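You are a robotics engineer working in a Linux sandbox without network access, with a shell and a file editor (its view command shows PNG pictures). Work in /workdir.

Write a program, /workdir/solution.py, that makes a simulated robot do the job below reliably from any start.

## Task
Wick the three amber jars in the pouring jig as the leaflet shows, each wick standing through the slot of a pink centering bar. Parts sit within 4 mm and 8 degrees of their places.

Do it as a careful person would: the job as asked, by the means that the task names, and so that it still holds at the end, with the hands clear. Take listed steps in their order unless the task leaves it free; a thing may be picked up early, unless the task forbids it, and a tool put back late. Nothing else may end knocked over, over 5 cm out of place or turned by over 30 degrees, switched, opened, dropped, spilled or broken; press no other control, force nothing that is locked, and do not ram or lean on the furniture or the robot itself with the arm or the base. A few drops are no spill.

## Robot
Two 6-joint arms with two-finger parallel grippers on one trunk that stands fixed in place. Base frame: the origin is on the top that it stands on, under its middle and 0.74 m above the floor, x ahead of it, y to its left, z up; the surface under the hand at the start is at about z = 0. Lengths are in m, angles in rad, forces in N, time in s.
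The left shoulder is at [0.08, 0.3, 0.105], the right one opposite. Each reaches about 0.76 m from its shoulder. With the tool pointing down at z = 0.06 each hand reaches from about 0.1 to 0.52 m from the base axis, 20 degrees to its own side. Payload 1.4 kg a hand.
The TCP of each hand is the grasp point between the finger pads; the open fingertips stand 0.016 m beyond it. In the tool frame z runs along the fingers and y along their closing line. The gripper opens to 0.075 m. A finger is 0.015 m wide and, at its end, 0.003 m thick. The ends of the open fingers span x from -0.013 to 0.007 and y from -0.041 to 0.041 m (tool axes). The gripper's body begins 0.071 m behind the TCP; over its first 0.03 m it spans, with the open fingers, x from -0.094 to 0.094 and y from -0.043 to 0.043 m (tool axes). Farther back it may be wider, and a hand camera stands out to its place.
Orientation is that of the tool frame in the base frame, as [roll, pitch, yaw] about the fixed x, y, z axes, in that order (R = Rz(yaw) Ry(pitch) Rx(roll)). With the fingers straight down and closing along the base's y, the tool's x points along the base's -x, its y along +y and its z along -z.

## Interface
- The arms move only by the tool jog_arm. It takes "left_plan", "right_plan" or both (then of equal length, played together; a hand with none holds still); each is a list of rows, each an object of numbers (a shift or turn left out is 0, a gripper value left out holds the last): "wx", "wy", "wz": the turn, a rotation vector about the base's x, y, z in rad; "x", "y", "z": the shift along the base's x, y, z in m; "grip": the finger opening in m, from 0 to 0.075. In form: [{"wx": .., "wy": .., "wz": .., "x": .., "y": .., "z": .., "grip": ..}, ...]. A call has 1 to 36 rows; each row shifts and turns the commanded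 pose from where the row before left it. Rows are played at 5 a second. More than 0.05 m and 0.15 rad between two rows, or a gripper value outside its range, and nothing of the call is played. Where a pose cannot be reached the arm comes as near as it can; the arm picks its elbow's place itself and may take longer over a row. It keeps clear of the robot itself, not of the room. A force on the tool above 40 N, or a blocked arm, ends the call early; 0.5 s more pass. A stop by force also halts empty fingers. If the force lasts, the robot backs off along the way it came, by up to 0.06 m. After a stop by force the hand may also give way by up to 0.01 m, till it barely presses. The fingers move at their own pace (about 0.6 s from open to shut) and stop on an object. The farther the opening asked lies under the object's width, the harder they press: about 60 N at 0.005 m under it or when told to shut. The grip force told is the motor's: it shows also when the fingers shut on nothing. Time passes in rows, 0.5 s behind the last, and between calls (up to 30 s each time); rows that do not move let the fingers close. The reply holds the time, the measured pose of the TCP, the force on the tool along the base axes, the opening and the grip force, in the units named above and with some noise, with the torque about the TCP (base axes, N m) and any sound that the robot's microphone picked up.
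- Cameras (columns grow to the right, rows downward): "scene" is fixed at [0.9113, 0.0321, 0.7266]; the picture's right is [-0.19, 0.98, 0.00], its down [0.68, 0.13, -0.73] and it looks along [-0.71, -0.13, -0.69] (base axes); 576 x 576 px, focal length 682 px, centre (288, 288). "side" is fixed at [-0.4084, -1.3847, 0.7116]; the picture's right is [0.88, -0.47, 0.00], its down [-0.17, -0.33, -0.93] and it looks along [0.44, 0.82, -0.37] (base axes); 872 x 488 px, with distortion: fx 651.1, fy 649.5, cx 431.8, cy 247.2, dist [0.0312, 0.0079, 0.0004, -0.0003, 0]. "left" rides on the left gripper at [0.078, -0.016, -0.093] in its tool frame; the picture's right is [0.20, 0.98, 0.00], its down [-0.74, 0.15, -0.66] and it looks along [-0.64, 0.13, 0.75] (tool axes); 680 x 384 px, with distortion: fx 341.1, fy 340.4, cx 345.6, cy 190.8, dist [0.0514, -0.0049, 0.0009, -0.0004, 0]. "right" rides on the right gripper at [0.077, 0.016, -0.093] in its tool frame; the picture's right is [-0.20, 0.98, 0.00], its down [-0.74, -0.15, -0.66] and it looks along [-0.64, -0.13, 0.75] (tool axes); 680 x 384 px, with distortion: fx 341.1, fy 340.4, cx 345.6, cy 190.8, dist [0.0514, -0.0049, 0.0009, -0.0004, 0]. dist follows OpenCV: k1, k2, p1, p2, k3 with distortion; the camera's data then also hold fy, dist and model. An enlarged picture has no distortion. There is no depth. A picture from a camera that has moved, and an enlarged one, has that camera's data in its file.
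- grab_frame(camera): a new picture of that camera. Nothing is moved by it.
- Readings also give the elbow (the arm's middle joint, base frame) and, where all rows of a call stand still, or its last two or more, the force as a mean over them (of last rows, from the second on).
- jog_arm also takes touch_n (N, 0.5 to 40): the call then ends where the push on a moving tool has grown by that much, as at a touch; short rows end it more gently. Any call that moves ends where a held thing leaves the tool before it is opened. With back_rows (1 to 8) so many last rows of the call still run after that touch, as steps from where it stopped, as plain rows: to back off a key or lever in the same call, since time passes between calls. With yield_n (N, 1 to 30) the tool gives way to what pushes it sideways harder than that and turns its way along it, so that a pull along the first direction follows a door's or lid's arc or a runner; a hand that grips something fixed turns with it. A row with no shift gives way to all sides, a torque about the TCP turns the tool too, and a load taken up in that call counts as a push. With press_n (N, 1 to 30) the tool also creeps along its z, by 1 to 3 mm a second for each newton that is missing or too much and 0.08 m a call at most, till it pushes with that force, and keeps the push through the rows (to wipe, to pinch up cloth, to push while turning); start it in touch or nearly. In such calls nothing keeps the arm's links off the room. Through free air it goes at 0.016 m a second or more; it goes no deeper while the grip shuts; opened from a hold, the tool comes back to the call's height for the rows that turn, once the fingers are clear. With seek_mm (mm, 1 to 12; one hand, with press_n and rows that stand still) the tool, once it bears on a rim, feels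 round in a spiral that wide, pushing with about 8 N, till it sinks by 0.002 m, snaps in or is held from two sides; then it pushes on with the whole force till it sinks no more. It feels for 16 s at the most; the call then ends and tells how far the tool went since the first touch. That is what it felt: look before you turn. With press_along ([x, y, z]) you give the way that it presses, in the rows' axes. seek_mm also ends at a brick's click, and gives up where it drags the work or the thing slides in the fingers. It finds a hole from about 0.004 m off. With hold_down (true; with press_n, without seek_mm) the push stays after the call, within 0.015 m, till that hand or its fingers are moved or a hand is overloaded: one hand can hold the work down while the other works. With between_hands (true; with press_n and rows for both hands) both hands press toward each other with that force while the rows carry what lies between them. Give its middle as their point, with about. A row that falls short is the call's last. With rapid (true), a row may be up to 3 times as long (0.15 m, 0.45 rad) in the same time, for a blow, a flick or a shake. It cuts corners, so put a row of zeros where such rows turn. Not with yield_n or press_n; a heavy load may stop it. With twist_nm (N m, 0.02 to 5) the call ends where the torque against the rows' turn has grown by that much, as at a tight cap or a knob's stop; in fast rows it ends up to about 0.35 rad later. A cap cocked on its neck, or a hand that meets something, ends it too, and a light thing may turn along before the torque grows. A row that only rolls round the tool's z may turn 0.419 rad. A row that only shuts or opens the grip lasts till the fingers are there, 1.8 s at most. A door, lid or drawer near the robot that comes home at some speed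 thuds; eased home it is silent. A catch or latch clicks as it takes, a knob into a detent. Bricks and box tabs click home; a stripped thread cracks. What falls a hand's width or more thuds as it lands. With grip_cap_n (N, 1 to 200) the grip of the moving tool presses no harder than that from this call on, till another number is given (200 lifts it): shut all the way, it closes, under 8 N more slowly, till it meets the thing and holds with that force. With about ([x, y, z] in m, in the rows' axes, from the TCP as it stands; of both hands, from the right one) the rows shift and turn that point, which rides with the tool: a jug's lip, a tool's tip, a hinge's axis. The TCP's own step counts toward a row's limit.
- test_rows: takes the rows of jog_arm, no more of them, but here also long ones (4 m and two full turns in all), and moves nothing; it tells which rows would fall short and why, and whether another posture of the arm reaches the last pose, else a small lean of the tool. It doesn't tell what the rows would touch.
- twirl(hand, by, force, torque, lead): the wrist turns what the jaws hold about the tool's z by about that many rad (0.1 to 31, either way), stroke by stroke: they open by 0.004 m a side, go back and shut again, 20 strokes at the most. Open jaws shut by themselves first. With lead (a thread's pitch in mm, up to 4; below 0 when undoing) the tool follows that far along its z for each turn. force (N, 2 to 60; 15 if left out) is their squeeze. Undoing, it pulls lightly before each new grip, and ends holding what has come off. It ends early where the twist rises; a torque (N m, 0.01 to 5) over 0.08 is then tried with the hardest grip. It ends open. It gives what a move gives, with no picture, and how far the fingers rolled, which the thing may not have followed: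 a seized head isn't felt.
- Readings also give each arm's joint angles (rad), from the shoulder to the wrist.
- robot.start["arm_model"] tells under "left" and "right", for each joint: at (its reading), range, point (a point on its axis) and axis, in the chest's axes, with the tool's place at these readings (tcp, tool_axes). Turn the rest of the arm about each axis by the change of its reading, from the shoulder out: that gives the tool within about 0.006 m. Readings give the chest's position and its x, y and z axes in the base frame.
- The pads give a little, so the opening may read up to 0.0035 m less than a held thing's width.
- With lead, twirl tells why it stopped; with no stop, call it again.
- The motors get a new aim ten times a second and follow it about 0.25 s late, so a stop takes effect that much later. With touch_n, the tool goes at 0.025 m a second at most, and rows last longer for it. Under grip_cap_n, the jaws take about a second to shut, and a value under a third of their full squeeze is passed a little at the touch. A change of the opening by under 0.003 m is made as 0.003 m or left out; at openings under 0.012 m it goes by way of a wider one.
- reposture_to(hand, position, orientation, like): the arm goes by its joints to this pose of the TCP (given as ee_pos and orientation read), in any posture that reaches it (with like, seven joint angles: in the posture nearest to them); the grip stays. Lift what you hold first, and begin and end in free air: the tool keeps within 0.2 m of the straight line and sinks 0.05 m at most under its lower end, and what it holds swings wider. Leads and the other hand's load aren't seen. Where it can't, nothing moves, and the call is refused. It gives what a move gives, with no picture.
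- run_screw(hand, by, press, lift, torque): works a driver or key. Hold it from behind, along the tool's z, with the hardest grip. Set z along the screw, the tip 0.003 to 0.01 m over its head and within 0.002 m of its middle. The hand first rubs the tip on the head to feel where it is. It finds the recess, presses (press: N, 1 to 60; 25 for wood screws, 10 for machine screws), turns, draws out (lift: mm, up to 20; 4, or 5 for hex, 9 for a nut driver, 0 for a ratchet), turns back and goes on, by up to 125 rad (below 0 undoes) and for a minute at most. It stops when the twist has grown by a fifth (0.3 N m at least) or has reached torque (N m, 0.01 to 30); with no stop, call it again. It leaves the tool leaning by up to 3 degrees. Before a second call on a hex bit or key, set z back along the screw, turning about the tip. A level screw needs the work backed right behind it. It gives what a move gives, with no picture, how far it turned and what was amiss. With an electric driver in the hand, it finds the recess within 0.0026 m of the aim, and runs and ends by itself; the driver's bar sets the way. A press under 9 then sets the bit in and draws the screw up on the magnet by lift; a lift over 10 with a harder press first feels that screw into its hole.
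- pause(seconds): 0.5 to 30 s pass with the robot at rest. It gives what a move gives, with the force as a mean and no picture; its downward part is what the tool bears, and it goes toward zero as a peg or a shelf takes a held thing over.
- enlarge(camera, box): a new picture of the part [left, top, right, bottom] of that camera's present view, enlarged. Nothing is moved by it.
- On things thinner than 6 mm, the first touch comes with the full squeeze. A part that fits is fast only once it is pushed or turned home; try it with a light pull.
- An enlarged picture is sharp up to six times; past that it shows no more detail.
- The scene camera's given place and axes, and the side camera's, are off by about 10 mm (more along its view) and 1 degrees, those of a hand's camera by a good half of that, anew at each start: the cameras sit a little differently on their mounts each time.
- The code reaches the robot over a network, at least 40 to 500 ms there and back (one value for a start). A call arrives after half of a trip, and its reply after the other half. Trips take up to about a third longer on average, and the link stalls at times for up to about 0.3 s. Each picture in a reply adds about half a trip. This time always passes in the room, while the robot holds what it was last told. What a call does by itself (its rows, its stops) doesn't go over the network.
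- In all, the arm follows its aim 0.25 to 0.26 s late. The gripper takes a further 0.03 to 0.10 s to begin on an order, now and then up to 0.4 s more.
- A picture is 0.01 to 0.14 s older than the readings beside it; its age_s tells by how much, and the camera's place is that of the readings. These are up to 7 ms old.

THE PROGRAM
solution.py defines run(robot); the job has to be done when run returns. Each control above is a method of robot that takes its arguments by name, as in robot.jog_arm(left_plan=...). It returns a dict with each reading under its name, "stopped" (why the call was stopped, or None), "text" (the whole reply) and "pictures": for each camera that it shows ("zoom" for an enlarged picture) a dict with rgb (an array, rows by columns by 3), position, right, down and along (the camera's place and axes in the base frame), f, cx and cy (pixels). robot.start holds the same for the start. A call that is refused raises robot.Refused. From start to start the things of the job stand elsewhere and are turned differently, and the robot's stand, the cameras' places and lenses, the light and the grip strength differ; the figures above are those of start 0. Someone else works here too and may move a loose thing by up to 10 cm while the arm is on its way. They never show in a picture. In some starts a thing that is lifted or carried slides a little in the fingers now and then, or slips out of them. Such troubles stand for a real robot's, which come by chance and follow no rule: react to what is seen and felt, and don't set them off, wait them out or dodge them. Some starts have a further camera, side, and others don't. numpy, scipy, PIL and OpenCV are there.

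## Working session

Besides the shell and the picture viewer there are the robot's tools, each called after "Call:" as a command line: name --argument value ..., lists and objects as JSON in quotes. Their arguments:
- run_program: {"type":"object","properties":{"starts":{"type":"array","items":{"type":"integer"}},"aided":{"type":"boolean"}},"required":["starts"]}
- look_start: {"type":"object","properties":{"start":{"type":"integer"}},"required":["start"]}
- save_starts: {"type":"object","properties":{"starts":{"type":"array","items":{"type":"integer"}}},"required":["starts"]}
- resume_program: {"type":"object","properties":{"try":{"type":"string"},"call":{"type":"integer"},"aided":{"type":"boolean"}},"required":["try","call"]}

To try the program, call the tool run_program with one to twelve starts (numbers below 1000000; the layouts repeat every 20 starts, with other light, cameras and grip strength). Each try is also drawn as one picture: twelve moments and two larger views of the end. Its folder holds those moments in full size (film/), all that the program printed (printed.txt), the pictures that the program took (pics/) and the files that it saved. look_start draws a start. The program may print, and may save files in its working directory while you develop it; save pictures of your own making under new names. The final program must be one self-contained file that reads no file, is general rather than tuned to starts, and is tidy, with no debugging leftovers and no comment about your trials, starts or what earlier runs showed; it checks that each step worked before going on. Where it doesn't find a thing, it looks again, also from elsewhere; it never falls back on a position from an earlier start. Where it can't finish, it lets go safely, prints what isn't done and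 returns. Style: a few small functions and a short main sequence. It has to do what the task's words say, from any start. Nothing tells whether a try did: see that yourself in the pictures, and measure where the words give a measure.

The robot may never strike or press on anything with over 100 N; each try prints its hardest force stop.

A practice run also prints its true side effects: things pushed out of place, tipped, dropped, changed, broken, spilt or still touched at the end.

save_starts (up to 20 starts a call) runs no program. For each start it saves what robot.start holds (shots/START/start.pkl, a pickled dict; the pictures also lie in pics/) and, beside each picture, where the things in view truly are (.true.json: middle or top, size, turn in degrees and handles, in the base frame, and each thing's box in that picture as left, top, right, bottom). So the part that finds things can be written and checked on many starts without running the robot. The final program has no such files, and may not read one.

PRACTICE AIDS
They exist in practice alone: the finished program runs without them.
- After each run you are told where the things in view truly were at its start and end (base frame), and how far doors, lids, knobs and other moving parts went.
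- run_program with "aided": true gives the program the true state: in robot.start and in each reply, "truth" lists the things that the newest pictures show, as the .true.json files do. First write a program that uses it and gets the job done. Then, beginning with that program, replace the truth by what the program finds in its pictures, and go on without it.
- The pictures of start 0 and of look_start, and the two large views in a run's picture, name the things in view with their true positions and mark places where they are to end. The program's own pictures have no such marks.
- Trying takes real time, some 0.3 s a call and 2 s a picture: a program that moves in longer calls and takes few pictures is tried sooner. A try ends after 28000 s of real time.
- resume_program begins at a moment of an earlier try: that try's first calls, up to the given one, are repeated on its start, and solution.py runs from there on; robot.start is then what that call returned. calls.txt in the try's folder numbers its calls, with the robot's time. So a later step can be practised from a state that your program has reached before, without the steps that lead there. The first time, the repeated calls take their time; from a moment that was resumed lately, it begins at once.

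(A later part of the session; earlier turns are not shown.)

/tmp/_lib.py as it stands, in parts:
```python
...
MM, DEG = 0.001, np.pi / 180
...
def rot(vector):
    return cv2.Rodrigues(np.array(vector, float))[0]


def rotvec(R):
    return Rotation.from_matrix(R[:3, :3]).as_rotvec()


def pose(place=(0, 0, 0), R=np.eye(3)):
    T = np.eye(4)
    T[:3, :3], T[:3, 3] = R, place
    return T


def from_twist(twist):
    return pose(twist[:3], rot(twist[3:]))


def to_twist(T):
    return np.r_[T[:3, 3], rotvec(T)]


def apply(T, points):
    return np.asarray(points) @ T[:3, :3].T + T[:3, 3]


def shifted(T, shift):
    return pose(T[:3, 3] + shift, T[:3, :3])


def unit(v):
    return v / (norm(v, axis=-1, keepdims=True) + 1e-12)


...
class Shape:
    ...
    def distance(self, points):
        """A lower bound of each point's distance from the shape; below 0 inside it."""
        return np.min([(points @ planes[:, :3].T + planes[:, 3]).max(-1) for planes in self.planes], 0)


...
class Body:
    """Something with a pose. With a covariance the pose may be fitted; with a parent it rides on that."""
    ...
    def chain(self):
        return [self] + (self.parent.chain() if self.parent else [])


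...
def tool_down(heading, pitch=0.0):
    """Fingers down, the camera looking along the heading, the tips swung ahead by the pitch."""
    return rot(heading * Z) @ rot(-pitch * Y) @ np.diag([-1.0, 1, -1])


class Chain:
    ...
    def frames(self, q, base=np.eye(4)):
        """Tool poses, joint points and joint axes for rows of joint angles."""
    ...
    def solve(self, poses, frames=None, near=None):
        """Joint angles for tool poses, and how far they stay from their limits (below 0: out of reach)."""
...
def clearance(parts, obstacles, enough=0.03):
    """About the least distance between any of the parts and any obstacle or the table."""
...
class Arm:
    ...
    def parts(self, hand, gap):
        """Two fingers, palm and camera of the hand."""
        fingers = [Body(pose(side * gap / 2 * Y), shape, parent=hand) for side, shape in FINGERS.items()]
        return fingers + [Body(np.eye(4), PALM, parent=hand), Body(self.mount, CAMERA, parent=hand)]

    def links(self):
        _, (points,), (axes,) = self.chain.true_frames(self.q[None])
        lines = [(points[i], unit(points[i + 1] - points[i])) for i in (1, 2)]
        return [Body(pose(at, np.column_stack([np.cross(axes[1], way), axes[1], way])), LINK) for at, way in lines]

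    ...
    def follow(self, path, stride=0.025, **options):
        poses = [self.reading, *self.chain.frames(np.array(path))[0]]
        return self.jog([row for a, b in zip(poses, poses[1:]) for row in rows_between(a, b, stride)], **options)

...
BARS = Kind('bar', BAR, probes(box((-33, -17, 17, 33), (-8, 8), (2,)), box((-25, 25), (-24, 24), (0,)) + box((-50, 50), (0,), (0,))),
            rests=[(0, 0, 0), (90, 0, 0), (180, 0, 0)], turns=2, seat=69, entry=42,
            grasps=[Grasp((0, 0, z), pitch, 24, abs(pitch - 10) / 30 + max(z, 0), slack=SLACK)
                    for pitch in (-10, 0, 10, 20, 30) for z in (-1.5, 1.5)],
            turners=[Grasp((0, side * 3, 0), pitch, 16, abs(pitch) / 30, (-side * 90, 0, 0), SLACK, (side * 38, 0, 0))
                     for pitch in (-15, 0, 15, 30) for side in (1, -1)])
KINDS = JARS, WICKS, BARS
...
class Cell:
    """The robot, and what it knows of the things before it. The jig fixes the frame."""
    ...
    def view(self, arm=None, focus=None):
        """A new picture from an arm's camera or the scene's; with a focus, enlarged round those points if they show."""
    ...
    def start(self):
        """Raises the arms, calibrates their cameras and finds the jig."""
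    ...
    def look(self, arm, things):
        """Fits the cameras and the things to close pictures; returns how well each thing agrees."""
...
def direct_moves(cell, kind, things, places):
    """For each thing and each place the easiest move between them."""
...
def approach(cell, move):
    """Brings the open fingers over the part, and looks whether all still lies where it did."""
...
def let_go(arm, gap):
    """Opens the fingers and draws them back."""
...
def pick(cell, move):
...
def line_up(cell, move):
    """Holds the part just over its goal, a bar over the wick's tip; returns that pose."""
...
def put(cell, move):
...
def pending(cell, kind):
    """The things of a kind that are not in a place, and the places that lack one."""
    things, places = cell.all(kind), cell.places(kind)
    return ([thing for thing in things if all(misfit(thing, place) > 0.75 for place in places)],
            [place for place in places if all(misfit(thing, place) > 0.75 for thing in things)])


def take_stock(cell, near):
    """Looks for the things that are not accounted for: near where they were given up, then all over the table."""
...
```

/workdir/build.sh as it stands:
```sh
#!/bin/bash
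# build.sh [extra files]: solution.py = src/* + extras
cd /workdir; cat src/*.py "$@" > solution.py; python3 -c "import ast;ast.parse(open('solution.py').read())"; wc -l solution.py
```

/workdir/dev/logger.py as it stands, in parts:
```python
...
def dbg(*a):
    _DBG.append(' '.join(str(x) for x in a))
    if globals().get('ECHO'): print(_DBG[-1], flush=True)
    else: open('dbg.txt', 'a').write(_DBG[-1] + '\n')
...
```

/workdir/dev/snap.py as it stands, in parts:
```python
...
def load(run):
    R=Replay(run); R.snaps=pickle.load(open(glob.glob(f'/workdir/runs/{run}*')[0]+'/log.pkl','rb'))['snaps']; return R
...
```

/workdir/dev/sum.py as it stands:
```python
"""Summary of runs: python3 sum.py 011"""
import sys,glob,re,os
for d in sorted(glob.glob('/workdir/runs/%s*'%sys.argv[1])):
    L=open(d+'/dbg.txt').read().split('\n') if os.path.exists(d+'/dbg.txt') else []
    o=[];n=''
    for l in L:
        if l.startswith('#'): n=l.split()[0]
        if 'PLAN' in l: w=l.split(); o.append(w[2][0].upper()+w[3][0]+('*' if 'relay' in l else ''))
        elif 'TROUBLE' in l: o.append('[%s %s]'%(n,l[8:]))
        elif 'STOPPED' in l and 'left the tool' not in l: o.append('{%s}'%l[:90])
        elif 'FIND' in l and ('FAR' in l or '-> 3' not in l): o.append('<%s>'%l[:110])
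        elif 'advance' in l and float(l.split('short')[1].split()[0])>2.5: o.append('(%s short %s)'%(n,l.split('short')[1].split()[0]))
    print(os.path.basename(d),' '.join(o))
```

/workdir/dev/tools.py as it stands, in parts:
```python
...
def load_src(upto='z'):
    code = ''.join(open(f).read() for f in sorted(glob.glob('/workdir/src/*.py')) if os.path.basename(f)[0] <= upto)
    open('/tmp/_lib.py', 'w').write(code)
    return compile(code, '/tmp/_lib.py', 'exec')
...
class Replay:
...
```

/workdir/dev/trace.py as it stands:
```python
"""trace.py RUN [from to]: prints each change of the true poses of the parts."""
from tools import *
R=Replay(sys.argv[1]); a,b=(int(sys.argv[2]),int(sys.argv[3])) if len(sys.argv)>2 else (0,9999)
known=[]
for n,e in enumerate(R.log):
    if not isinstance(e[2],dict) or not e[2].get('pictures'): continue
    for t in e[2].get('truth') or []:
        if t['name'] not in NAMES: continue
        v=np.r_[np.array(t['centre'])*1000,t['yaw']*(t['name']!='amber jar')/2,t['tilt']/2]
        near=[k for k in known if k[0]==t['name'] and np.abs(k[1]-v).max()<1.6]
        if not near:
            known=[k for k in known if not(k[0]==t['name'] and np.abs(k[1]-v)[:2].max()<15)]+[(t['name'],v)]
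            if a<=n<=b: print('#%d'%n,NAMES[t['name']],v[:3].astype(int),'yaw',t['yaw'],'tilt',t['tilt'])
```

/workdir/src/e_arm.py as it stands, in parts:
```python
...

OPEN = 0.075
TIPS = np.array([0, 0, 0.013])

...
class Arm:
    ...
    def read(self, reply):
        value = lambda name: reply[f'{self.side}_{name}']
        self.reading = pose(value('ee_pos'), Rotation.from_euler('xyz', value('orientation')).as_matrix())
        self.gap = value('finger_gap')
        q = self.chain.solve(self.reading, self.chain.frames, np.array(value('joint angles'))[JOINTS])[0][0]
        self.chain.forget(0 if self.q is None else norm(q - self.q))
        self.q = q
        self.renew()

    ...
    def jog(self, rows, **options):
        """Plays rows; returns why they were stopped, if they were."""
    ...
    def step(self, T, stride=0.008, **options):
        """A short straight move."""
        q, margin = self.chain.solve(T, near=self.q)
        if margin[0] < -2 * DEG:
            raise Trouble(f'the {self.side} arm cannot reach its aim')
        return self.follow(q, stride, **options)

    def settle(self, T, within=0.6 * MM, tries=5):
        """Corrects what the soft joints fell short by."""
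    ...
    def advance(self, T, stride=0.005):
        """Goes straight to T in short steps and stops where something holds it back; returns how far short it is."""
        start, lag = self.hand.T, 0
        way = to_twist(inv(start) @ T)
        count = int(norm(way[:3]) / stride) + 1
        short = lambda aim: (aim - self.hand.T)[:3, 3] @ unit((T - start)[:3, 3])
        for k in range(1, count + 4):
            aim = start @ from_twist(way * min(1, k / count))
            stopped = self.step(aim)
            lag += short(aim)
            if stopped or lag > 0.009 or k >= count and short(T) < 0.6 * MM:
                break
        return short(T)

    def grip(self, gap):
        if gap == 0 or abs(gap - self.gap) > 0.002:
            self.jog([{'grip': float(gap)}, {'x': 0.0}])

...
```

View /workdir/view/a.png

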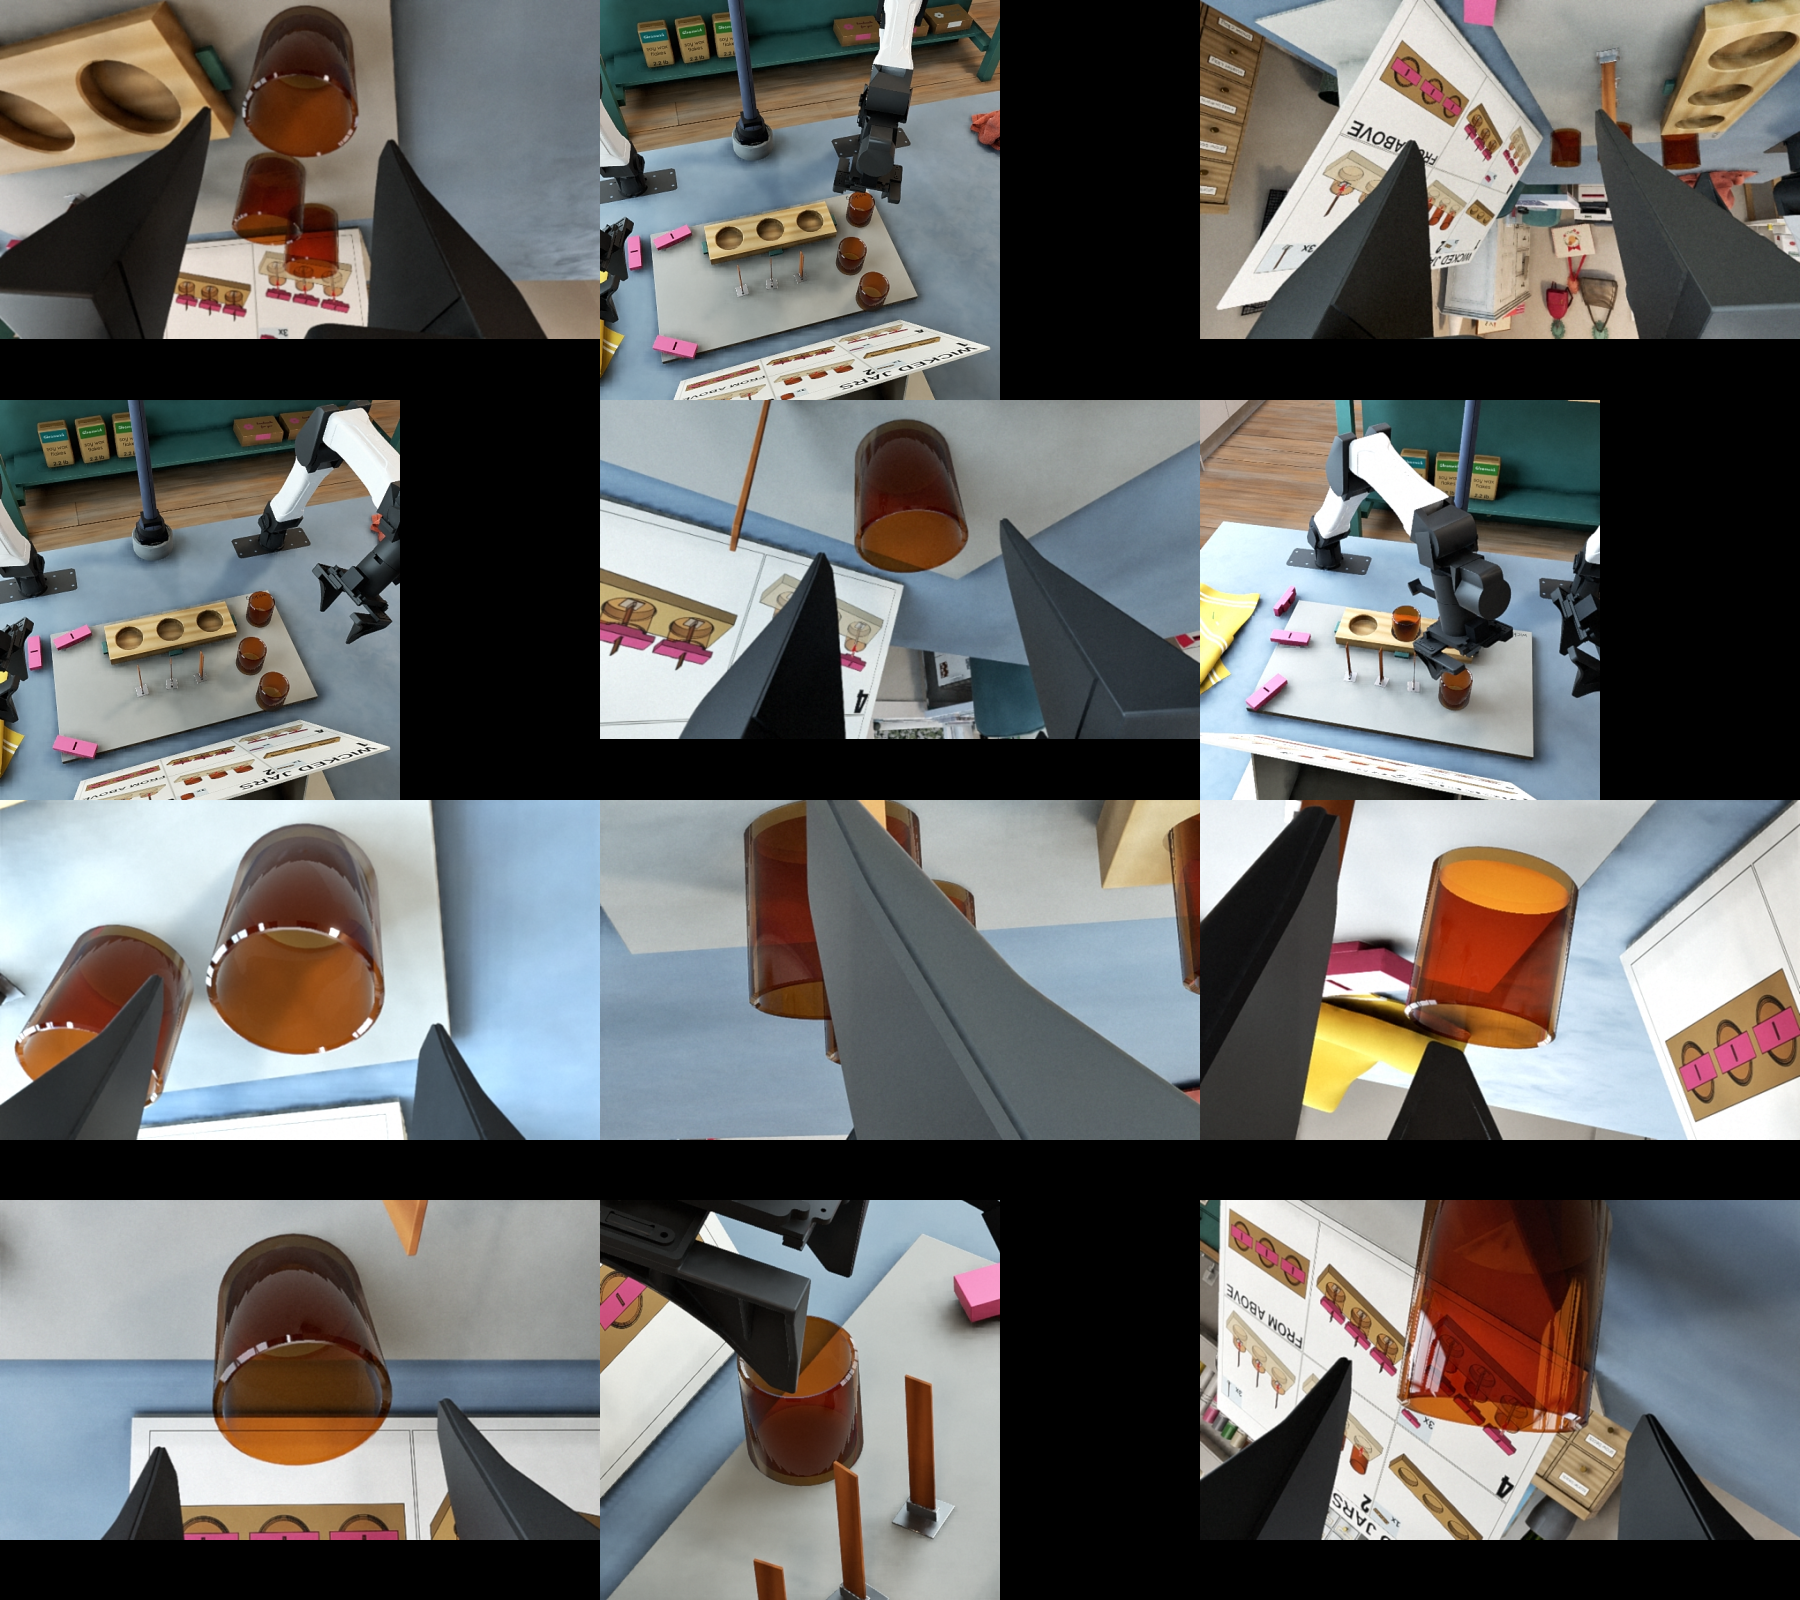

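```bash
cd /workdir/dev; export OMP_NUM_THREADS=1; for r in 009_start2 009_start6 010_start2 010_start6 010_start9 011_start12 011_start6 011_start7; do echo == $r; python3 trace.py $r 4 2000 | awk '{gsub(/[][]/," "); if ($5<47 || ($2=="wick" && $5<60)) print}' | head -8; done; python3 sum.py 010 | cut -c1-400
```

```text
== 009_start2
#81 jar  372 182  42  yaw 42.0 tilt 0
== 009_start6
#30 jar  351 232  30  yaw 108.0 tilt 0
#31 jar  364 237  30  yaw 109.0 tilt 0
== 010_start2
== 010_start6
#71 jar  405 -30  42  yaw -9.0 tilt 0
#100 jar  401 -28  42  yaw -15.0 tilt 0
== 010_start9
== 011_start12
== 011_start6
#448 bar   398 -348   11  yaw 30.0 tilt 7
== 011_start7
#535 bar  412  -9  39  yaw -169.0 tilt 38
#544 bar  409 -10  35  yaw -168.0 tilt 38
#552 bar  410 -17  20  yaw -168.0 tilt 0
010_start2 Lj [#30 a wick has been moved] <#36 FIND wick 2 -> 3 FAR(464 -409 7)> Lj [#38 a wick has been moved] Lj [#58 a wick has been moved] Lj [#78 a wick has been moved] Lj [#98 a wick has been moved]
010_start6 Lj Rj [#72 a jar has been moved] Rj [#95 the jar slipped out of the fingers] [#101 the left arm finds no free way]
010_start9 Rj Lj Lj Rw Lw Rw Rw [#307 a wick is not where it was] Rb Rb Lb
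```

```bash
cd /workdir; cat > dev/exp5.py <<'E'

import pickle
def run(robot):
    cell = Cell(robot); out = []; rng = np.random.default_rng(int(robot.start['right_ee_pos'][2] * 1e4))
    for arm in cell.arms:
        arm.follow(arm.chain.solve(pose((0.3, 0.3 * arm.sign, 0.13), tool_down(0)), arm.chain.frames)[0])
        n = 0
        while n < 350:
            b, r = rng.uniform(-1.2, 1.2), rng.uniform(0.06, 0.19)
            R = rot(b * Z) @ rot([rng.uniform(-.45, .45), rng.uniform(-.2, .7), 0]) @ tool_down(rng.uniform(-2, 2))
            T = pose((0.06 + r * np.cos(b), 0.3 * arm.sign + r * np.sin(b), rng.choice([0.02, 0.03, 0.06, 0.1])), R)
            far = shifted(T, rot(b * Z) @ X * 0.13)
            q, m = arm.chain.solve([far, T], arm.chain.frames)
            if m[1] < 0.05: continue
            far = arm.chain.frames(q[1:] + [0, 0.5, -0.6, 0.1, 0, 0])[0][0]
            rows = [dict(zip(('x', 'y', 'z', 'wx', 'wy', 'wz'), np.r_[(e - a)[:3, 3], rotvec(e[:3, :3] @ a[:3, :3].T)].tolist())) for a, e in ((arm.reading, far), (far, T))]
            rep = robot.test_rows(**{arm.side + '_plan': rows}); n += 1
            out.append((arm.side, T, q[1], rep['text']))
    pickle.dump((robot.start, out), open('t.pkl', 'wb'))
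E
./build.sh dev/exp5.py
```

```text
1411 solution.py
```

Call:
run_program --starts '[8]'

```text
start 8: the program ran to its end; ended at 131 s after 702 calls; force stops 0; side effects: none; picture: runs/013_start8/film.png
truly, at the start (base frame, m): amber jar middle [0.295, 0.144, 0.039], turned 82.0 degrees; wooden wick middle [0.345, -0.085, 0.058], turned -82.0 degrees; centering bar middle [0.29, -0.367, 0.02], turned -50.0 degrees; amber jar middle [0.384, 0.023, 0.042], turned -34.0 degrees; wooden wick middle [0.345, -0.145, 0.058], turned -100.0 degrees; centering bar middle [0.137, -0.312, 0.012], turned 85.0 degrees; amber jar middle [0.417, -0.215, 0.042], turned -26.0 degrees; wooden wick middle [0.345, -0.205, 0.058], turned -87.0 degrees; centering bar middle [0.373, -0.359, 0.02], turned 52.0 degrees; wicking board middle [0.305, -0.12, 0.01], turned -90.0 degrees; pouring jig middle [0.23, -0.12, 0.023], turned -90.0 degrees; leaflet middle [0.584, -0.081, 0.133], turned -90.0 degrees; yellow tea towel middle [0.313, -0.542, 0.008], its own corners [[0.161, -0.497, 0.001], [0.163, -0.628, 0.001], [0.208, -0.587, 0.006], [0.374, -0.434, 0.001]], 35% lying open; orange t-shirt middle [0.081, 0.578, 0.032], its own corners (two of the hem, then the upper outer ends) [[0.085, 0.499, 0.001], [0.077, 0.571, 0.001], [0.179, 0.627, 0.001], [0.004, 0.523, 0.001]], the middle of its top edge [0.103, 0.662, 0.005], 20% lying open
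truly, at the end (base frame, m): amber jar middle [0.295, 0.144, 0.039], turned 82.0 degrees; wooden wick middle [0.345, -0.085, 0.058], turned -82.0 degrees; centering bar middle [0.29, -0.367, 0.02], turned -50.0 degrees; amber jar middle [0.384, 0.023, 0.042], turned -34.0 degrees; wooden wick middle [0.345, -0.145, 0.058], turned -100.0 degrees; centering bar middle [0.137, -0.312, 0.012], turned 85.0 degrees; amber jar middle [0.417, -0.215, 0.042], turned -26.0 degrees; wooden wick middle [0.345, -0.205, 0.058], turned -87.0 degrees; centering bar middle [0.373, -0.359, 0.02], turned 52.0 degrees; wicking board middle [0.305, -0.12, 0.01], turned -90.0 degrees; pouring jig middle [0.23, -0.12, 0.023], turned -90.0 degrees; yellow tea towel middle [0.313, -0.542, 0.008], its own corners [[0.161, -0.497, 0.001], [0.163, -0.628, 0.001], [0.208, -0.587, 0.006], [0.374, -0.434, 0.001]], 35% lying open; leaflet middle [0.584, -0.081, 0.133], turned -90.0 degrees; orange t-shirt middle [0.081, 0.578, 0.032], its own corners (two of the hem, then the upper outer ends) [[0.085, 0.499, 0.001], [0.077, 0.571, 0.001], [0.179, 0.627, 0.001], [0.004, 0.523, 0.001]], the middle of its top edge [0.103, 0.662, 0.005], 20% lying open
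```

```bash
cd /workdir/dev; export OMP_NUM_THREADS=1; cat > t20.py <<'E'
from tools import *
import re, collections
exec(load_src('k'))
start,out=pickle.load(open('/workdir/runs/013_start8/t.pkl','rb'))
print(collections.Counter(re.sub(r'[-\d.]+','',o[3])[:170].replace('left','right') for o in out).most_common(8))
class Rb: pass
r=Rb(); r.start=start; c=Cell(r); arms={a.side:a for a in c.arms}
D=[]
for side,T,q,text in out:
    a=arms[side]; ok='in reach' in text or 'another posture of the arm reaches' in text
    if not ok and 'row 1' in text: continue
    H=Body(T); parts=a.parts(H,0.075)
    _,(pts,),(ax,)=a.chain.frames(q[None]); F=pose(pts[0]*(X+Y),rot(q[0]*Z))
    P=[apply(inv(F)@p.T,np.vstack([p.shape.cloud,p.shape.edges[:,:3]])) for p in parts]
    D.append((ok,q,P,apply(inv(F),pts),text))
ok=np.array([d[0] for d in D]); print(len(D),ok.mean())
pickle.dump(D,open('/tmp/D.pkl','wb'))
def rate(v):
    th=np.sort(v); e=[(np.sum(~ok&(v>=t)),np.sum(ok&(v<t))) for t in th]; i=np.argmin([2*a+b for a,b in e]); return round(th[i],4),e[i]
print('elbow',rate(-np.array([d[1][2] for d in D])))
from scipy.optimize import differential_evolution
def dist(p,x):
    # capsule along y at the shoulder joint, upright post, upper arm
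    return np.minimum(np.hypot(np.hypot(p[:,0]-x[0],p[:,1]),np.maximum(0,p[:,2]-x[1])+np.maximum(0,x[2]-p[:,2]))-x[3], np.hypot(p[:,0],p[:,1])+np.maximum(0,p[:,2]-0.1)-x[4])
def val(x): return np.array([min(dist(p,x).min()-m for p,m in zip(d[2],(x[5],x[5],0,x[6]))) for d in D])
res=differential_evolution(lambda x:np.sum(np.logaddexp(0,-np.where(ok,1,-1)*val(x)/0.002)),[(-.01,.04),(.08,.25),(.03,.12),(.02,.08),(.02,.07),(-.02,.02),(-.02,.02)],maxiter=25,popsize=8,seed=0,polish=False)
print(res.x*1000,res.fun,rate(val(res.x)))
v=val(res.x); print(np.sort(v[~ok])[-12:]*1000,np.sort(v[ok])[:12]*1000)
E
time python3 t20.py
```

```text
[('every row is in reach', 397), ("right hand would fall short: row  (row : the arm would meet the robot's body; short by  m and  rad; no clear posture reaches the last pose from here)", 133), ("right hand would fall short: row  (row : the arm would meet the robot's body; short by  m and  rad; no clear posture reaches the last pose from here; it does with the tool", 63), ("right hand would fall short: row  (row : the arm would meet the robot's body; short by  m and  rad; no clear posture reaches the last pose from here; it does with the too", 58), ('right hand would fall short: row  (row : joint  at its end ( is at the shoulder); short by  m and  rad; another posture of the arm reaches the last pose)', 30), ('right hand would fall short: row ,  (row : joint  at its end ( is at the shoulder); short by  m and  rad; no clear posture reaches the last pose from here)', 8), ("right hand would fall short: row ,  (row : the arm would meet the robot's body; short by  m and  rad; no clear posture reaches the last pose from here)", 5), ('right hand would fall short: row ,  (row : joint  at its end ( is at the shoulder); short by  m and  rad; no clear posture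 reaches the last pose from here; it does with th', 2)]
683 0.6281112737920937
elbow (np.float64(-2.3535), (np.int64(16), np.int64(113)))
[ -8.48 105.59  80.94  67.52  47.53   7.57   0.81] 245.86727909686226 (np.float64(0.0009), (np.int64(22), np.int64(35)))
[ 9.46 10.96 11.9  11.97 15.53 16.09 17.51 18.06 19.94 23.29 25.63 31.95] [-17.67 -11.28  -9.81  -9.61  -9.13  -8.3   -7.91  -7.76  -7.63  -7.36  -7.28  -7.18]
real	1m31.478s
user	1m30.489s
sys	0m0.144s
```

```bash
cd /workdir/dev; export OMP_NUM_THREADS=1; cat > t21.py <<'E'
from tools import *
from scipy.optimize import minimize
D=pickle.load(open('/tmp/D.pkl','rb')); ok=np.array([d[0] for d in D])
exec(load_src('k'))
start,out=pickle.load(open('/workdir/runs/013_start8/t.pkl','rb'))
keep=[o for o in out if 'in reach' in o[3] or 'another posture of the arm reaches' in o[3] or 'row 1' not in o[3]]
class Rb: pass
r=Rb(); r.start=start; c=Cell(r); arms={a.side:a for a in c.arms}
Ts=[];Us=[];Cs=[]
for side,T,q,_ in keep:
    a=arms[side]; _,(pts,),(ax,)=a.chain.frames(q[None]); F=pose(pts[0]*(X+Y),rot(q[0]*Z)); Ts.append(inv(F)@T); Us.append(apply(inv(F),pts[1:3])); Cs.append(apply(inv(F)@T,a.mount[:3,3]))
Ts,Us,Cs=map(np.array,(Ts,Us,Cs))
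def seg(P,A,B):
    d=B-A; t=np.clip(np.sum((P-A)*d,-1)/np.sum(d*d,-1),0,1); return norm(P-A-t[...,None]*d,axis=-1)
def feats(x):
    hand=[(0,0,0),(0,0,-.04),(0,.04,-.06),(0,-.04,-.06),(-.05,0,-.08),(-.075,0,-.085),(-.05,0,-.13),(-.09,0,-.17),(-.044,0,-.24)]
    P=np.concatenate([np.einsum('nij,kj->nki',Ts[:,:3,:3],np.array(hand,float))+Ts[:,None,:3,3],Cs[:,None]],1)
    return np.concatenate([seg(P,Us[:,None,0],Us[:,None,1]),seg(P,np.array([0,0,0.]),np.array([0,0,.07]))],1)
F=feats(None); print(np.round(np.percentile(F[ok],1,axis=0)*1000))
th=np.percentile(F[ok],1,axis=0)
m=(F-th).min(1); print('false ok',np.sum(~ok&(m>0)),'false no',np.sum(ok&(m<=0)))
for k in range(F.shape[1]): print(k,np.sum(~ok&(F[:,k]<th[k])),end=' | ')
print(); print(np.sort(m[~ok])[-25:]*1000)
for sub in ([9],[2,3,9],[2,3,5,9],[2,3,5,7,9],[2,3,5,6,7,9],[2,3,4,5,9,19],[12,13,15,19],[2,3,5,9,12,13]):
    m=(F-th)[:,sub].min(1); print(sub,[(np.sum(~ok&(m>e)),np.sum(ok&(m<=e))) for e in (0,.004,.008)])
E
python3 t21.py | sed 's/np.int64//g'
```

```text
[ 68.  79.  73.  72. 121. 130. 137. 166. 176.  56.  84.  97.  98.  94. 145. 156. 170. 211. 232.  92.]
false ok 27 false no 40
0 15 | 1 90 | 2 88 | 3 78 | 4 146 | 5 107 | 6 137 | 7 82 | 8 60 | 9 76 | 10 107 | 11 114 | 12 97 | 13 76 | 14 144 | 15 120 | 16 138 | 17 103 | 18 59 | 19 53 | 
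[ 1.38  1.39  1.74  1.84  2.05  2.34  2.66  2.82  5.73  6.52  7.22  8.7  10.25 10.25 12.06 13.54 13.77 14.61 17.79 18.62 28.52 29.9  31.35 32.14 32.27]
[9] [((178), (5)), ((168), (10)), ((163), (18))]
[2, 3, 9] [((41), (15)), ((26), (28)), ((19), (46))]
[2, 3, 5, 9] [((37), (20)), ((23), (35)), ((18), (54))]
[2, 3, 5, 7, 9] [((35), (22)), ((23), (38)), ((17), (57))]
[2, 3, 5, 6, 7, 9] [((35), (22)), ((23), (42)), ((17), (60))]
[2, 3, 4, 5, 9, 19] [((36), (24)), ((21), (39)), ((18), (57))]
[12, 13, 15, 19] [((59), (19)), ((46), (29)), ((40), (43))]
[2, 3, 5, 9, 12, 13] [((30), (24)), ((22), (39)), ((18), (62))]
```

```bash
cd /workdir/dev; export OMP_NUM_THREADS=1; cat >> t21.py <<'E'
V=[]
for side,T,q,_ in keep:
    a=arms[side]; a.q=q; H=Body(T)
    V.append([[clearance([p],[o],0.1) if apply(p.T,p.shape.cloud)[:,2].min()>0.1 else min(o.shape.distance(apply(inv(o.T)@p.T,p.shape.cloud)).min(),p.shape.distance(apply(inv(p.T)@o.T,o.shape.cloud)).min()) for p in a.parts(H,0.075)] for o in (a.links()[0],a.shoulder)])
V=np.array(V).reshape(len(V),-1); print(np.round(np.percentile(V[ok],2,axis=0)*1000))
for sub in ([0,1,2,3],[4,5,6,7],range(8)):
    m=V[:,list(sub)].min(1); print(sub,[(e,np.sum(~ok&(m>e/1000)),np.sum(ok&(m<=e/1000))) for e in (0,5,10,15,20,25,30)])
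bad=np.argsort(-np.where(ok,-1,V.min(1)))[:8]
for i in bad: print(keep[i][2],V[i].min()*1000,keep[i][3][28:110])
E
python3 t21.py | sed 's/np.int64//g' | tail -12
```

```text
[ 6.  3. 17. -7. 18. 17. 30. 16.]
[0, 1, 2, 3] [(0, (30), (29)), (5, (22), (55)), (10, (18), (99)), (15, (8), (142)), (20, (6), (178)), (25, (3), (210)), (30, (2), (246))]
[4, 5, 6, 7] [(0, (126), (0)), (5, (94), (1)), (10, (69), (5)), (15, (44), (19)), (20, (25), (48)), (25, (16), (76)), (30, (11), (115))]
range(0, 8) [(0, (29), (29)), (5, (21), (55)), (10, (18), (99)), (15, (8), (143)), (20, (6), (179)), (25, (3), (211)), (30, (2), (248))]
[ 1.22 -0.03  2.32  1.2   1.46 -1.17] 39.00443666612623 row 2 (row 2: the arm would meet the robot's body; short by 0.006 m and 0.0 rad; n
[-1.26 -0.02  2.38  1.2   1.55  1.45] 32.76114908066413 row 2 (row 2: the arm would meet the robot's body; short by 0.004 m and 0.0 rad; n
[ 1.3  -0.04  2.25  1.31  1.6  -0.8 ] 25.182343384084536  row 2 (row 2: the arm would meet the robot's body; short by 0.008 m and 0.0 rad; 
[ 1.31  0.03  2.36  1.19  1.69 -0.95] 23.974086666901023  row 2 (row 2: the arm would meet the robot's body; short by 0.006 m and 0.0 rad; 
[-1.21  0.09  2.21  1.35  1.57  0.45] 23.039220052997653 row 2 (row 2: the arm would meet the robot's body; short by 0.021 m and 0.0 rad; n
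[-1.15  0.4   2.19  1.27  1.47  0.29] 20.00572791805094  row 2 (row 2: the arm would meet the robot's body; short by 0.006 m and 0.0 rad; 
[0.88 0.2  2.22 1.43 1.72 0.59] 17.651319245446654 row 2 (row 2: the arm would meet the robot's body; short by 0.006 m and 0.0 rad; n
[-0.79  0.14  2.24  1.39  1.56  0.39] 15.027623297459138  row 2 (row 2: the arm would meet the robot's body; short by 0.006 m and 0.0 rad; 
```

```bash
cd /workdir/dev; export OMP_NUM_THREADS=1; python3 - <<'E'
from tools import *
import re
def show(run,a,b):
    R=Replay(run)
    for n in range(a,b):
        e=R.log[n]
        if e[0]!='jog_arm': continue
        k=[k for k in e[1] if 'plan' in k][0]; s=k.split('_')[0]
        print(n,'cmd',(np.sum([[r.get(c,0) for c in 'xyz'] for r in e[1][k]],0)*1000).round(1),'pos',np.array(e[2][s+'_ee_pos'])*1000,'F',e[2][s+'_contact_force'],'t %.1f'%e[2]['t'])
show('011_start2',256,262); print(); show('011_start0',521,533); print(); show('011_start12',404,416)
for d in sorted(glob.glob('/workdir/runs/011*')):
    R=Replay(d); F=[]
    for n,e in enumerate(R.log):
        if e[0]=='jog_arm':
            k=[k for k in e[1] if 'plan' in k][0]; F.append(np.abs(e[2][k.split('_')[0]+'_contact_force']))
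    print(d[-10:],np.percentile(F,[50,90,97],axis=0).round(1).tolist())
E
```

```text
256 cmd [ 0.   0.1 -5. ] pos [ 275.  -100.4  175.6] F [0.7, 1.8, 0.8] t 402.9
257 cmd [-0.3 -0.2 -6. ] pos [274.5 -99.9 169.8] F [-0.1, 0.4, 3.4] t 403.7
258 cmd [ 0.3 -0.7 -5.2] pos [ 274.5 -101.6  169. ] F [0.1, 0.7, 13.6] t 404.5
259 cmd [ 0.3  1.1 -9.4] pos [ 273.3 -101.9  163.5] F [-1.3, -0.3, 26.6] t 405.6
260 cmd [ 0.  -0.2 16.4] pos [276.  -99.9 171.9] F [-0.4, -2.4, -1.7] t 406.8
261 cmd [-0.9 -0.5 11. ] pos [ 275.7 -100.4  182.4] F [-0.5, 0.3, -1.5] t 408.1

521 cmd [-0.   0.1 -4.4] pos [ 281.9 -165.   119.8] F [0.0, -0.8, 0.4] t 758.4
522 cmd [-0.2 -1.  -4.7] pos [ 281.6 -166.5  114.6] F [1.7, 0.4, 0.3] t 759.2
523 cmd [ 0.1  0.6 -3.9] pos [ 282.9 -167.8  109.9] F [-0.8, 0.5, 0.1] t 760.3
524 cmd [-1.2  2.1 -3.6] pos [ 281.3 -165.9  107.3] F [0.9, 0.2, 0.2] t 761.1
525 cmd [ 0.3  0.3 -5.4] pos [ 281.8 -164.8  101.1] F [0.5, 0.3, 0.5] t 761.9
526 cmd [-0.2 -0.7 -3.6] pos [ 281.5 -164.5   98.1] F [0.6, 0.6, 1.3] t 762.7
527 cmd [ 0.1 -0.9 -5. ] pos [ 282.8 -169.2   96.4] F [0.0, 1.0, 11.8] t 763.5
528 cmd [-1.2  3.8 -3.3] pos [ 282.4 -169.1   95.7] F [-1.5, 0.6, 20.7] t 764.3
529 cmd [-0.8  3.7 -2.6] pos [ 281.3 -164.4   93.4] F [-0.9, 0.0, 20.3] t 765.2
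530 cmd [0. 0. 0.] pos [ 282.  -165.1   95.7] F [0.4, 0.1, 1.0] t 767.7
531 cmd [-0.1 -2.2 11.8] pos [ 279.6 -161.3   96.6] F [0.2, -0.3, -0.1] t 768.7
532 cmd [ 0.5 -6.9 32.3] pos [ 281.  -167.1  127.6] F [-1.0, -0.2, -0.8] t 769.9

404 cmd [ 0.8 -1.2 -4.5] pos [279.9 113.9 131.9] F [0.9, -0.3, 0.0] t 558.4
405 cmd [ 0.2  0.6 -0.7] pos [280.  114.2 130.8] F [1.8, 2.2, 1.4] t 559.4
406 cmd [-0.   0.1 -4.4] pos [280.3 115.5 126.1] F [1.3, 2.2, 0.1] t 560.4
407 cmd [-0.4 -1.1 -4.1] pos [279.9 114.5 121.8] F [1.8, 2.7, 0.8] t 561.3
408 cmd [-0.   0.1 -4.1] pos [280.4 114.6 118. ] F [1.1, 2.3, 0.4] t 562.3
409 cmd [-0.6  0.1 -4.7] pos [279.4 114.6 114.5] F [1.4, 4.1, 0.9] t 563.2
410 cmd [ 0.4  0.2 -5.6] pos [279.7 114.8 108.2] F [1.6, 2.9, 1.1] t 564.2
411 cmd [ 0.   0.2 -3.7] pos [279.8 115.  107.4] F [0.3, 0.1, 0.5] t 565.2
412 cmd [-0.1  0.1 -7.3] pos [279.4 114.6 103.7] F [-0.4, 0.4, 10.0] t 566.2
413 cmd [ 0.3  0.5 -3.6] pos [280.  114.2 102.7] F [-1.6, -2.0, 11.5] t 567.1
414 cmd [0. 0. 0.] pos [280.2 114.   96.3] F [-0.9, -0.5, 0.6] t 568.3
415 cmd [ 0.7 -4.2 11.2] pos [281.1 111.4 103.6] F [-0.5, -0.6, -0.3] t 569.5
011_start0 [[0.7, 0.6, 0.6], [1.7, 1.7, 1.7], [2.2, 2.2, 11.8]]
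11_start12 [[0.8, 0.8, 0.7], [1.9, 2.2, 1.9], [2.2, 2.9, 9.2]]
011_start2 [[0.9, 0.7, 0.8], [2.0, 1.7, 8.4], [2.8, 2.6, 24.8]]
011_start6 [[0.6, 0.7, 0.7], [1.4, 1.8, 1.8], [1.9, 2.3, 14.3]]
011_start7 [[0.7, 0.5, 0.7], [1.8, 1.4, 2.4], [2.4, 1.8, 16.7]]
011_start8 [[0.6, 0.5, 0.7], [1.5, 1.4, 1.6], [2.0, 1.8, 5.6]]
```

```bash
cd /workdir; python3 - <<'E'
import re
p='src/e_arm.py'; s=open(p).read()
s=s.replace("""        self.gap = value('finger_gap')
""","""        self.gap, self.force = value('finger_gap'), np.array(value('contact_force'))
""")
s=s.replace("""        start, lag = self.hand.T, 0
        way = to_twist(inv(start) @ T)
        count = int(norm(way[:3]) / stride) + 1
        short = lambda aim: (aim - self.hand.T)[:3, 3] @ unit((T - start)[:3, 3])
        for k in range(1, count + 4):
            aim = start @ from_twist(way * min(1, k / count))
            stopped = self.step(aim)
            lag += short(aim)
            if stopped or lag > 0.009 or k >= count and short(T) < 0.6 * MM:
                break
""","""        start, lag = self.hand.T, 0
        way, along = to_twist(inv(start) @ T), unit((T - start)[:3, 3])
        count = int(norm(way[:3]) / stride) + 1
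        short = lambda aim: (aim - self.hand.T)[:3, 3] @ along
        for k in range(1, count + 4):
            aim = start @ from_twist(way * min(1, k / count))
            stopped = self.step(aim)
            lag += short(aim)
            if stopped or -self.force @ along > TOUCH or lag > 0.012 or k >= count and short(T) < 0.6 * MM:
                break
""")
s=s.replace("OPEN = 0.075\n","OPEN, TOUCH = 0.075, 6.5\n")
open(p,'w').write(s)
E
cat > dev/exp6.py <<'E'

def work(cell):
    take_stock(cell, False)
    for kind in KINDS:
        things, places = pending(cell, kind)
        table = direct_moves(cell, kind, things, places[1:2])
        move = min((row[0] for row in table), key=lambda m: m.cost)
        approach(cell, move); pick(cell, move)
        if kind is not BARS: put(cell, move)
    arm, thing = move.arm, move.thing
    over = line_up(cell, move)
    arm.advance(shifted(over, -0.02 * Z) @ inv(thing.local))
    axis = move.goal[:3, 0]
    def state(tag):
        cell.view(None, apply(thing.T, thing.shape.cloud))
        t = min((t for t in cell.robot.truth if t['name'] == 'centering bar'), key=lambda t: norm(thing.T[:3, 3] - t['centre']))
        j = [t for t in cell.robot.truth if t['name'] == 'pouring jig'][0]
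        return '%s y%.0f z%.0f t%d hand %s F%.0f jig%s' % (tag, (t['centre'][1] - j['centre'][1]) * 1000, t['centre'][2] * 1000, t['tilt'], ((thing.T - move.goal)[:3, 3] * 1000).round(1), arm.force[2], j['centre'][:2])
    for method in ('seek', 'wiggle4', 'wiggle6'):
        for off in (1.5, -1.5, 3, -3):
            arm.settle(shifted(move.goal, 0.014 * Z) @ inv(thing.local), 2 * MM)
            thing.grip(arm.hand, thing.local, 3); cell.look(arm, [thing])
            goal = shifted(move.goal, off * MM * axis) @ inv(thing.local)
            arm.settle(shifted(goal, 0.012 * Z))
            arm.advance(goal, 0.004)
            a = state('%s %.1f:' % (method, off)); note = ''
            if method == 'seek':
                arm.jog([{'x': 0.0}] * 5, press_n=7, press_along=[0, 0, -1], seek_mm=4)
                note = cell.robot.log[-1][2]['text'].split('\n')[-1][:150]
            else:
                amp = int(method[-1]) * MM
                arm.jog([dict(zip('xyz', (axis * s * amp / 3).tolist())) for s in [1] * 3 + [0] + [-1] * 6 + [0] + [1] * 3])
            dbg('EXP', a, '|', state('after'), note)
    arm.settle(shifted(move.goal, 0.014 * Z) @ inv(thing.local), 2 * MM)
    arm.advance(move.goal @ inv(thing.local)); let_go(arm, 0.035)
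E
./build.sh dev/logger.py dev/exp6.py dev/recorder.py
```

```text
1553 solution.py
```

Call:
run_program --starts '[9,12]' --aided true

```text
start 9: the program ran to its end; ended at 418 s after 303 calls; force stops 0; side effects: none; picture: runs/014_start9/film.png
truly, at the start (base frame, m): amber jar middle [0.266, 0.229, 0.042], turned -90.0 degrees; wooden wick middle [0.345, 0.015, 0.058], turned -82.0 degrees; centering bar middle [0.23, -0.22, 0.02], turned -87.0 degrees; amber jar middle [0.327, 0.112, 0.042], turned -120.0 degrees; wooden wick middle [0.345, -0.045, 0.058], turned -100.0 degrees; centering bar middle [0.169, -0.225, 0.02], turned 105.0 degrees; amber jar middle [0.327, -0.18, 0.042], turned 103.0 degrees; wooden wick middle [0.345, -0.105, 0.058], turned -87.0 degrees; centering bar middle [0.386, -0.056, 0.02], turned -95.0 degrees; yellow tea towel middle [0.313, -0.442, 0.008], its own corners [[0.161, -0.397, 0.001], [0.163, -0.528, 0.001], [0.208, -0.487, 0.006], [0.374, -0.334, 0.001]], 35% lying open; wicking board middle [0.305, -0.02, 0.01], turned -90.0 degrees; leaflet middle [0.581, -0.026, 0.133], turned -89.0 degrees; pouring jig middle [0.23, -0.02, 0.023], turned -90.0 degrees
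truly, at the end (base frame, m): amber jar middle [0.23, -0.019, 0.048], turned -126.0 degrees; wooden wick middle [0.345, 0.015, 0.058], turned -82.0 degrees; centering bar middle [0.23, -0.22, 0.02], turned -87.0 degrees; amber jar middle [0.327, 0.112, 0.042], turned -120.0 degrees; wooden wick middle [0.345, -0.045, 0.058], turned -100.0 degrees; centering bar middle [0.23, -0.019, 0.084], turned 90.0 degrees; amber jar middle [0.327, -0.18, 0.042], turned 103.0 degrees; wooden wick middle [0.23, -0.019, 0.069], turned -90.0 degrees; centering bar middle [0.386, -0.056, 0.02], turned -95.0 degrees; yellow tea towel middle [0.313, -0.442, 0.008], its own corners [[0.161, -0.397, 0.001], [0.163, -0.528, 0.001], [0.208, -0.487, 0.006], [0.374, -0.334, 0.001]], 35% lying open; wicking board middle [0.305, -0.02, 0.01], turned -90.0 degrees; leaflet middle [0.581, -0.026, 0.133], turned -89.0 degrees; pouring jig middle [0.23, -0.02, 0.023], turned -90.0 degrees
Not done: 2 of the 3 jars not in place.
Not done: 3 of the 3 wicks not in place.
Not done: 3 of the 3 bars not in place.
cpu 47 s, calls 303, pictures 85

start 12: the program ran to its end; ended at 519 s after 358 calls; force stops 0; side effects: none; picture: runs/014_start12/film.png
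truly, at the start (base frame, m): amber jar middle [0.316, 0.278, 0.042], turned 72.0 degrees; wooden wick middle [0.395, 0.065, 0.058], turned -82.0 degrees; centering bar middle [0.255, -0.237, 0.008], turned -179.0 degrees; amber jar middle [0.37, 0.185, 0.042], turned -177.0 degrees; wooden wick middle [0.395, 0.005, 0.058], turned -100.0 degrees; centering bar middle [0.34, -0.237, 0.015], turned -60.0 degrees; amber jar middle [0.472, 0.141, 0.042], turned -144.0 degrees; wooden wick middle [0.395, -0.055, 0.058], turned -87.0 degrees; centering bar middle [0.435, -0.2, 0.02], turned 39.0 degrees; yellow tea towel middle [0.363, -0.392, 0.008], its own corners [[0.211, -0.347, 0.001], [0.213, -0.478, 0.001], [0.258, -0.437, 0.006], [0.424, -0.284, 0.001]], 35% lying open; wicking board middle [0.355, 0.03, 0.01], turned -90.0 degrees; pouring jig middle [0.28, 0.03, 0.023], turned -90.0 degrees; leaflet middle [0.625, 0.03, 0.133], turned -90.0 degrees
truly, at the end (base frame, m): amber jar middle [0.281, 0.03, 0.048], turned 25.0 degrees; wooden wick middle [0.281, 0.03, 0.069], turned -93.0 degrees; centering bar middle [0.255, -0.237, 0.008], turned -179.0 degrees; amber jar middle [0.37, 0.185, 0.042], turned -177.0 degrees; wooden wick middle [0.395, 0.005, 0.058], turned -100.0 degrees; centering bar middle [0.281, 0.03, 0.081], turned 86.0 degrees; amber jar middle [0.472, 0.141, 0.042], turned -144.0 degrees; wooden wick middle [0.395, -0.055, 0.058], turned -87.0 degrees; centering bar middle [0.435, -0.2, 0.02], turned 39.0 degrees; yellow tea towel middle [0.363, -0.392, 0.008], its own corners [[0.211, -0.347, 0.001], [0.213, -0.478, 0.001], [0.258, -0.437, 0.006], [0.424, -0.284, 0.001]], 35% lying open; wicking board middle [0.355, 0.03, 0.01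], turned -90.0 degrees; leaflet middle [0.625, 0.03, 0.133], turned -90.0 degrees; pouring jig middle [0.28, 0.03, 0.023], turned -90.0 degrees
Not done: 2 of the 3 jars not in place.
Not done: 2 of the 3 wicks not in place.
Not done: 3 of the 3 bars not in place.
cpu 57 s, calls 358, pictures 128
```

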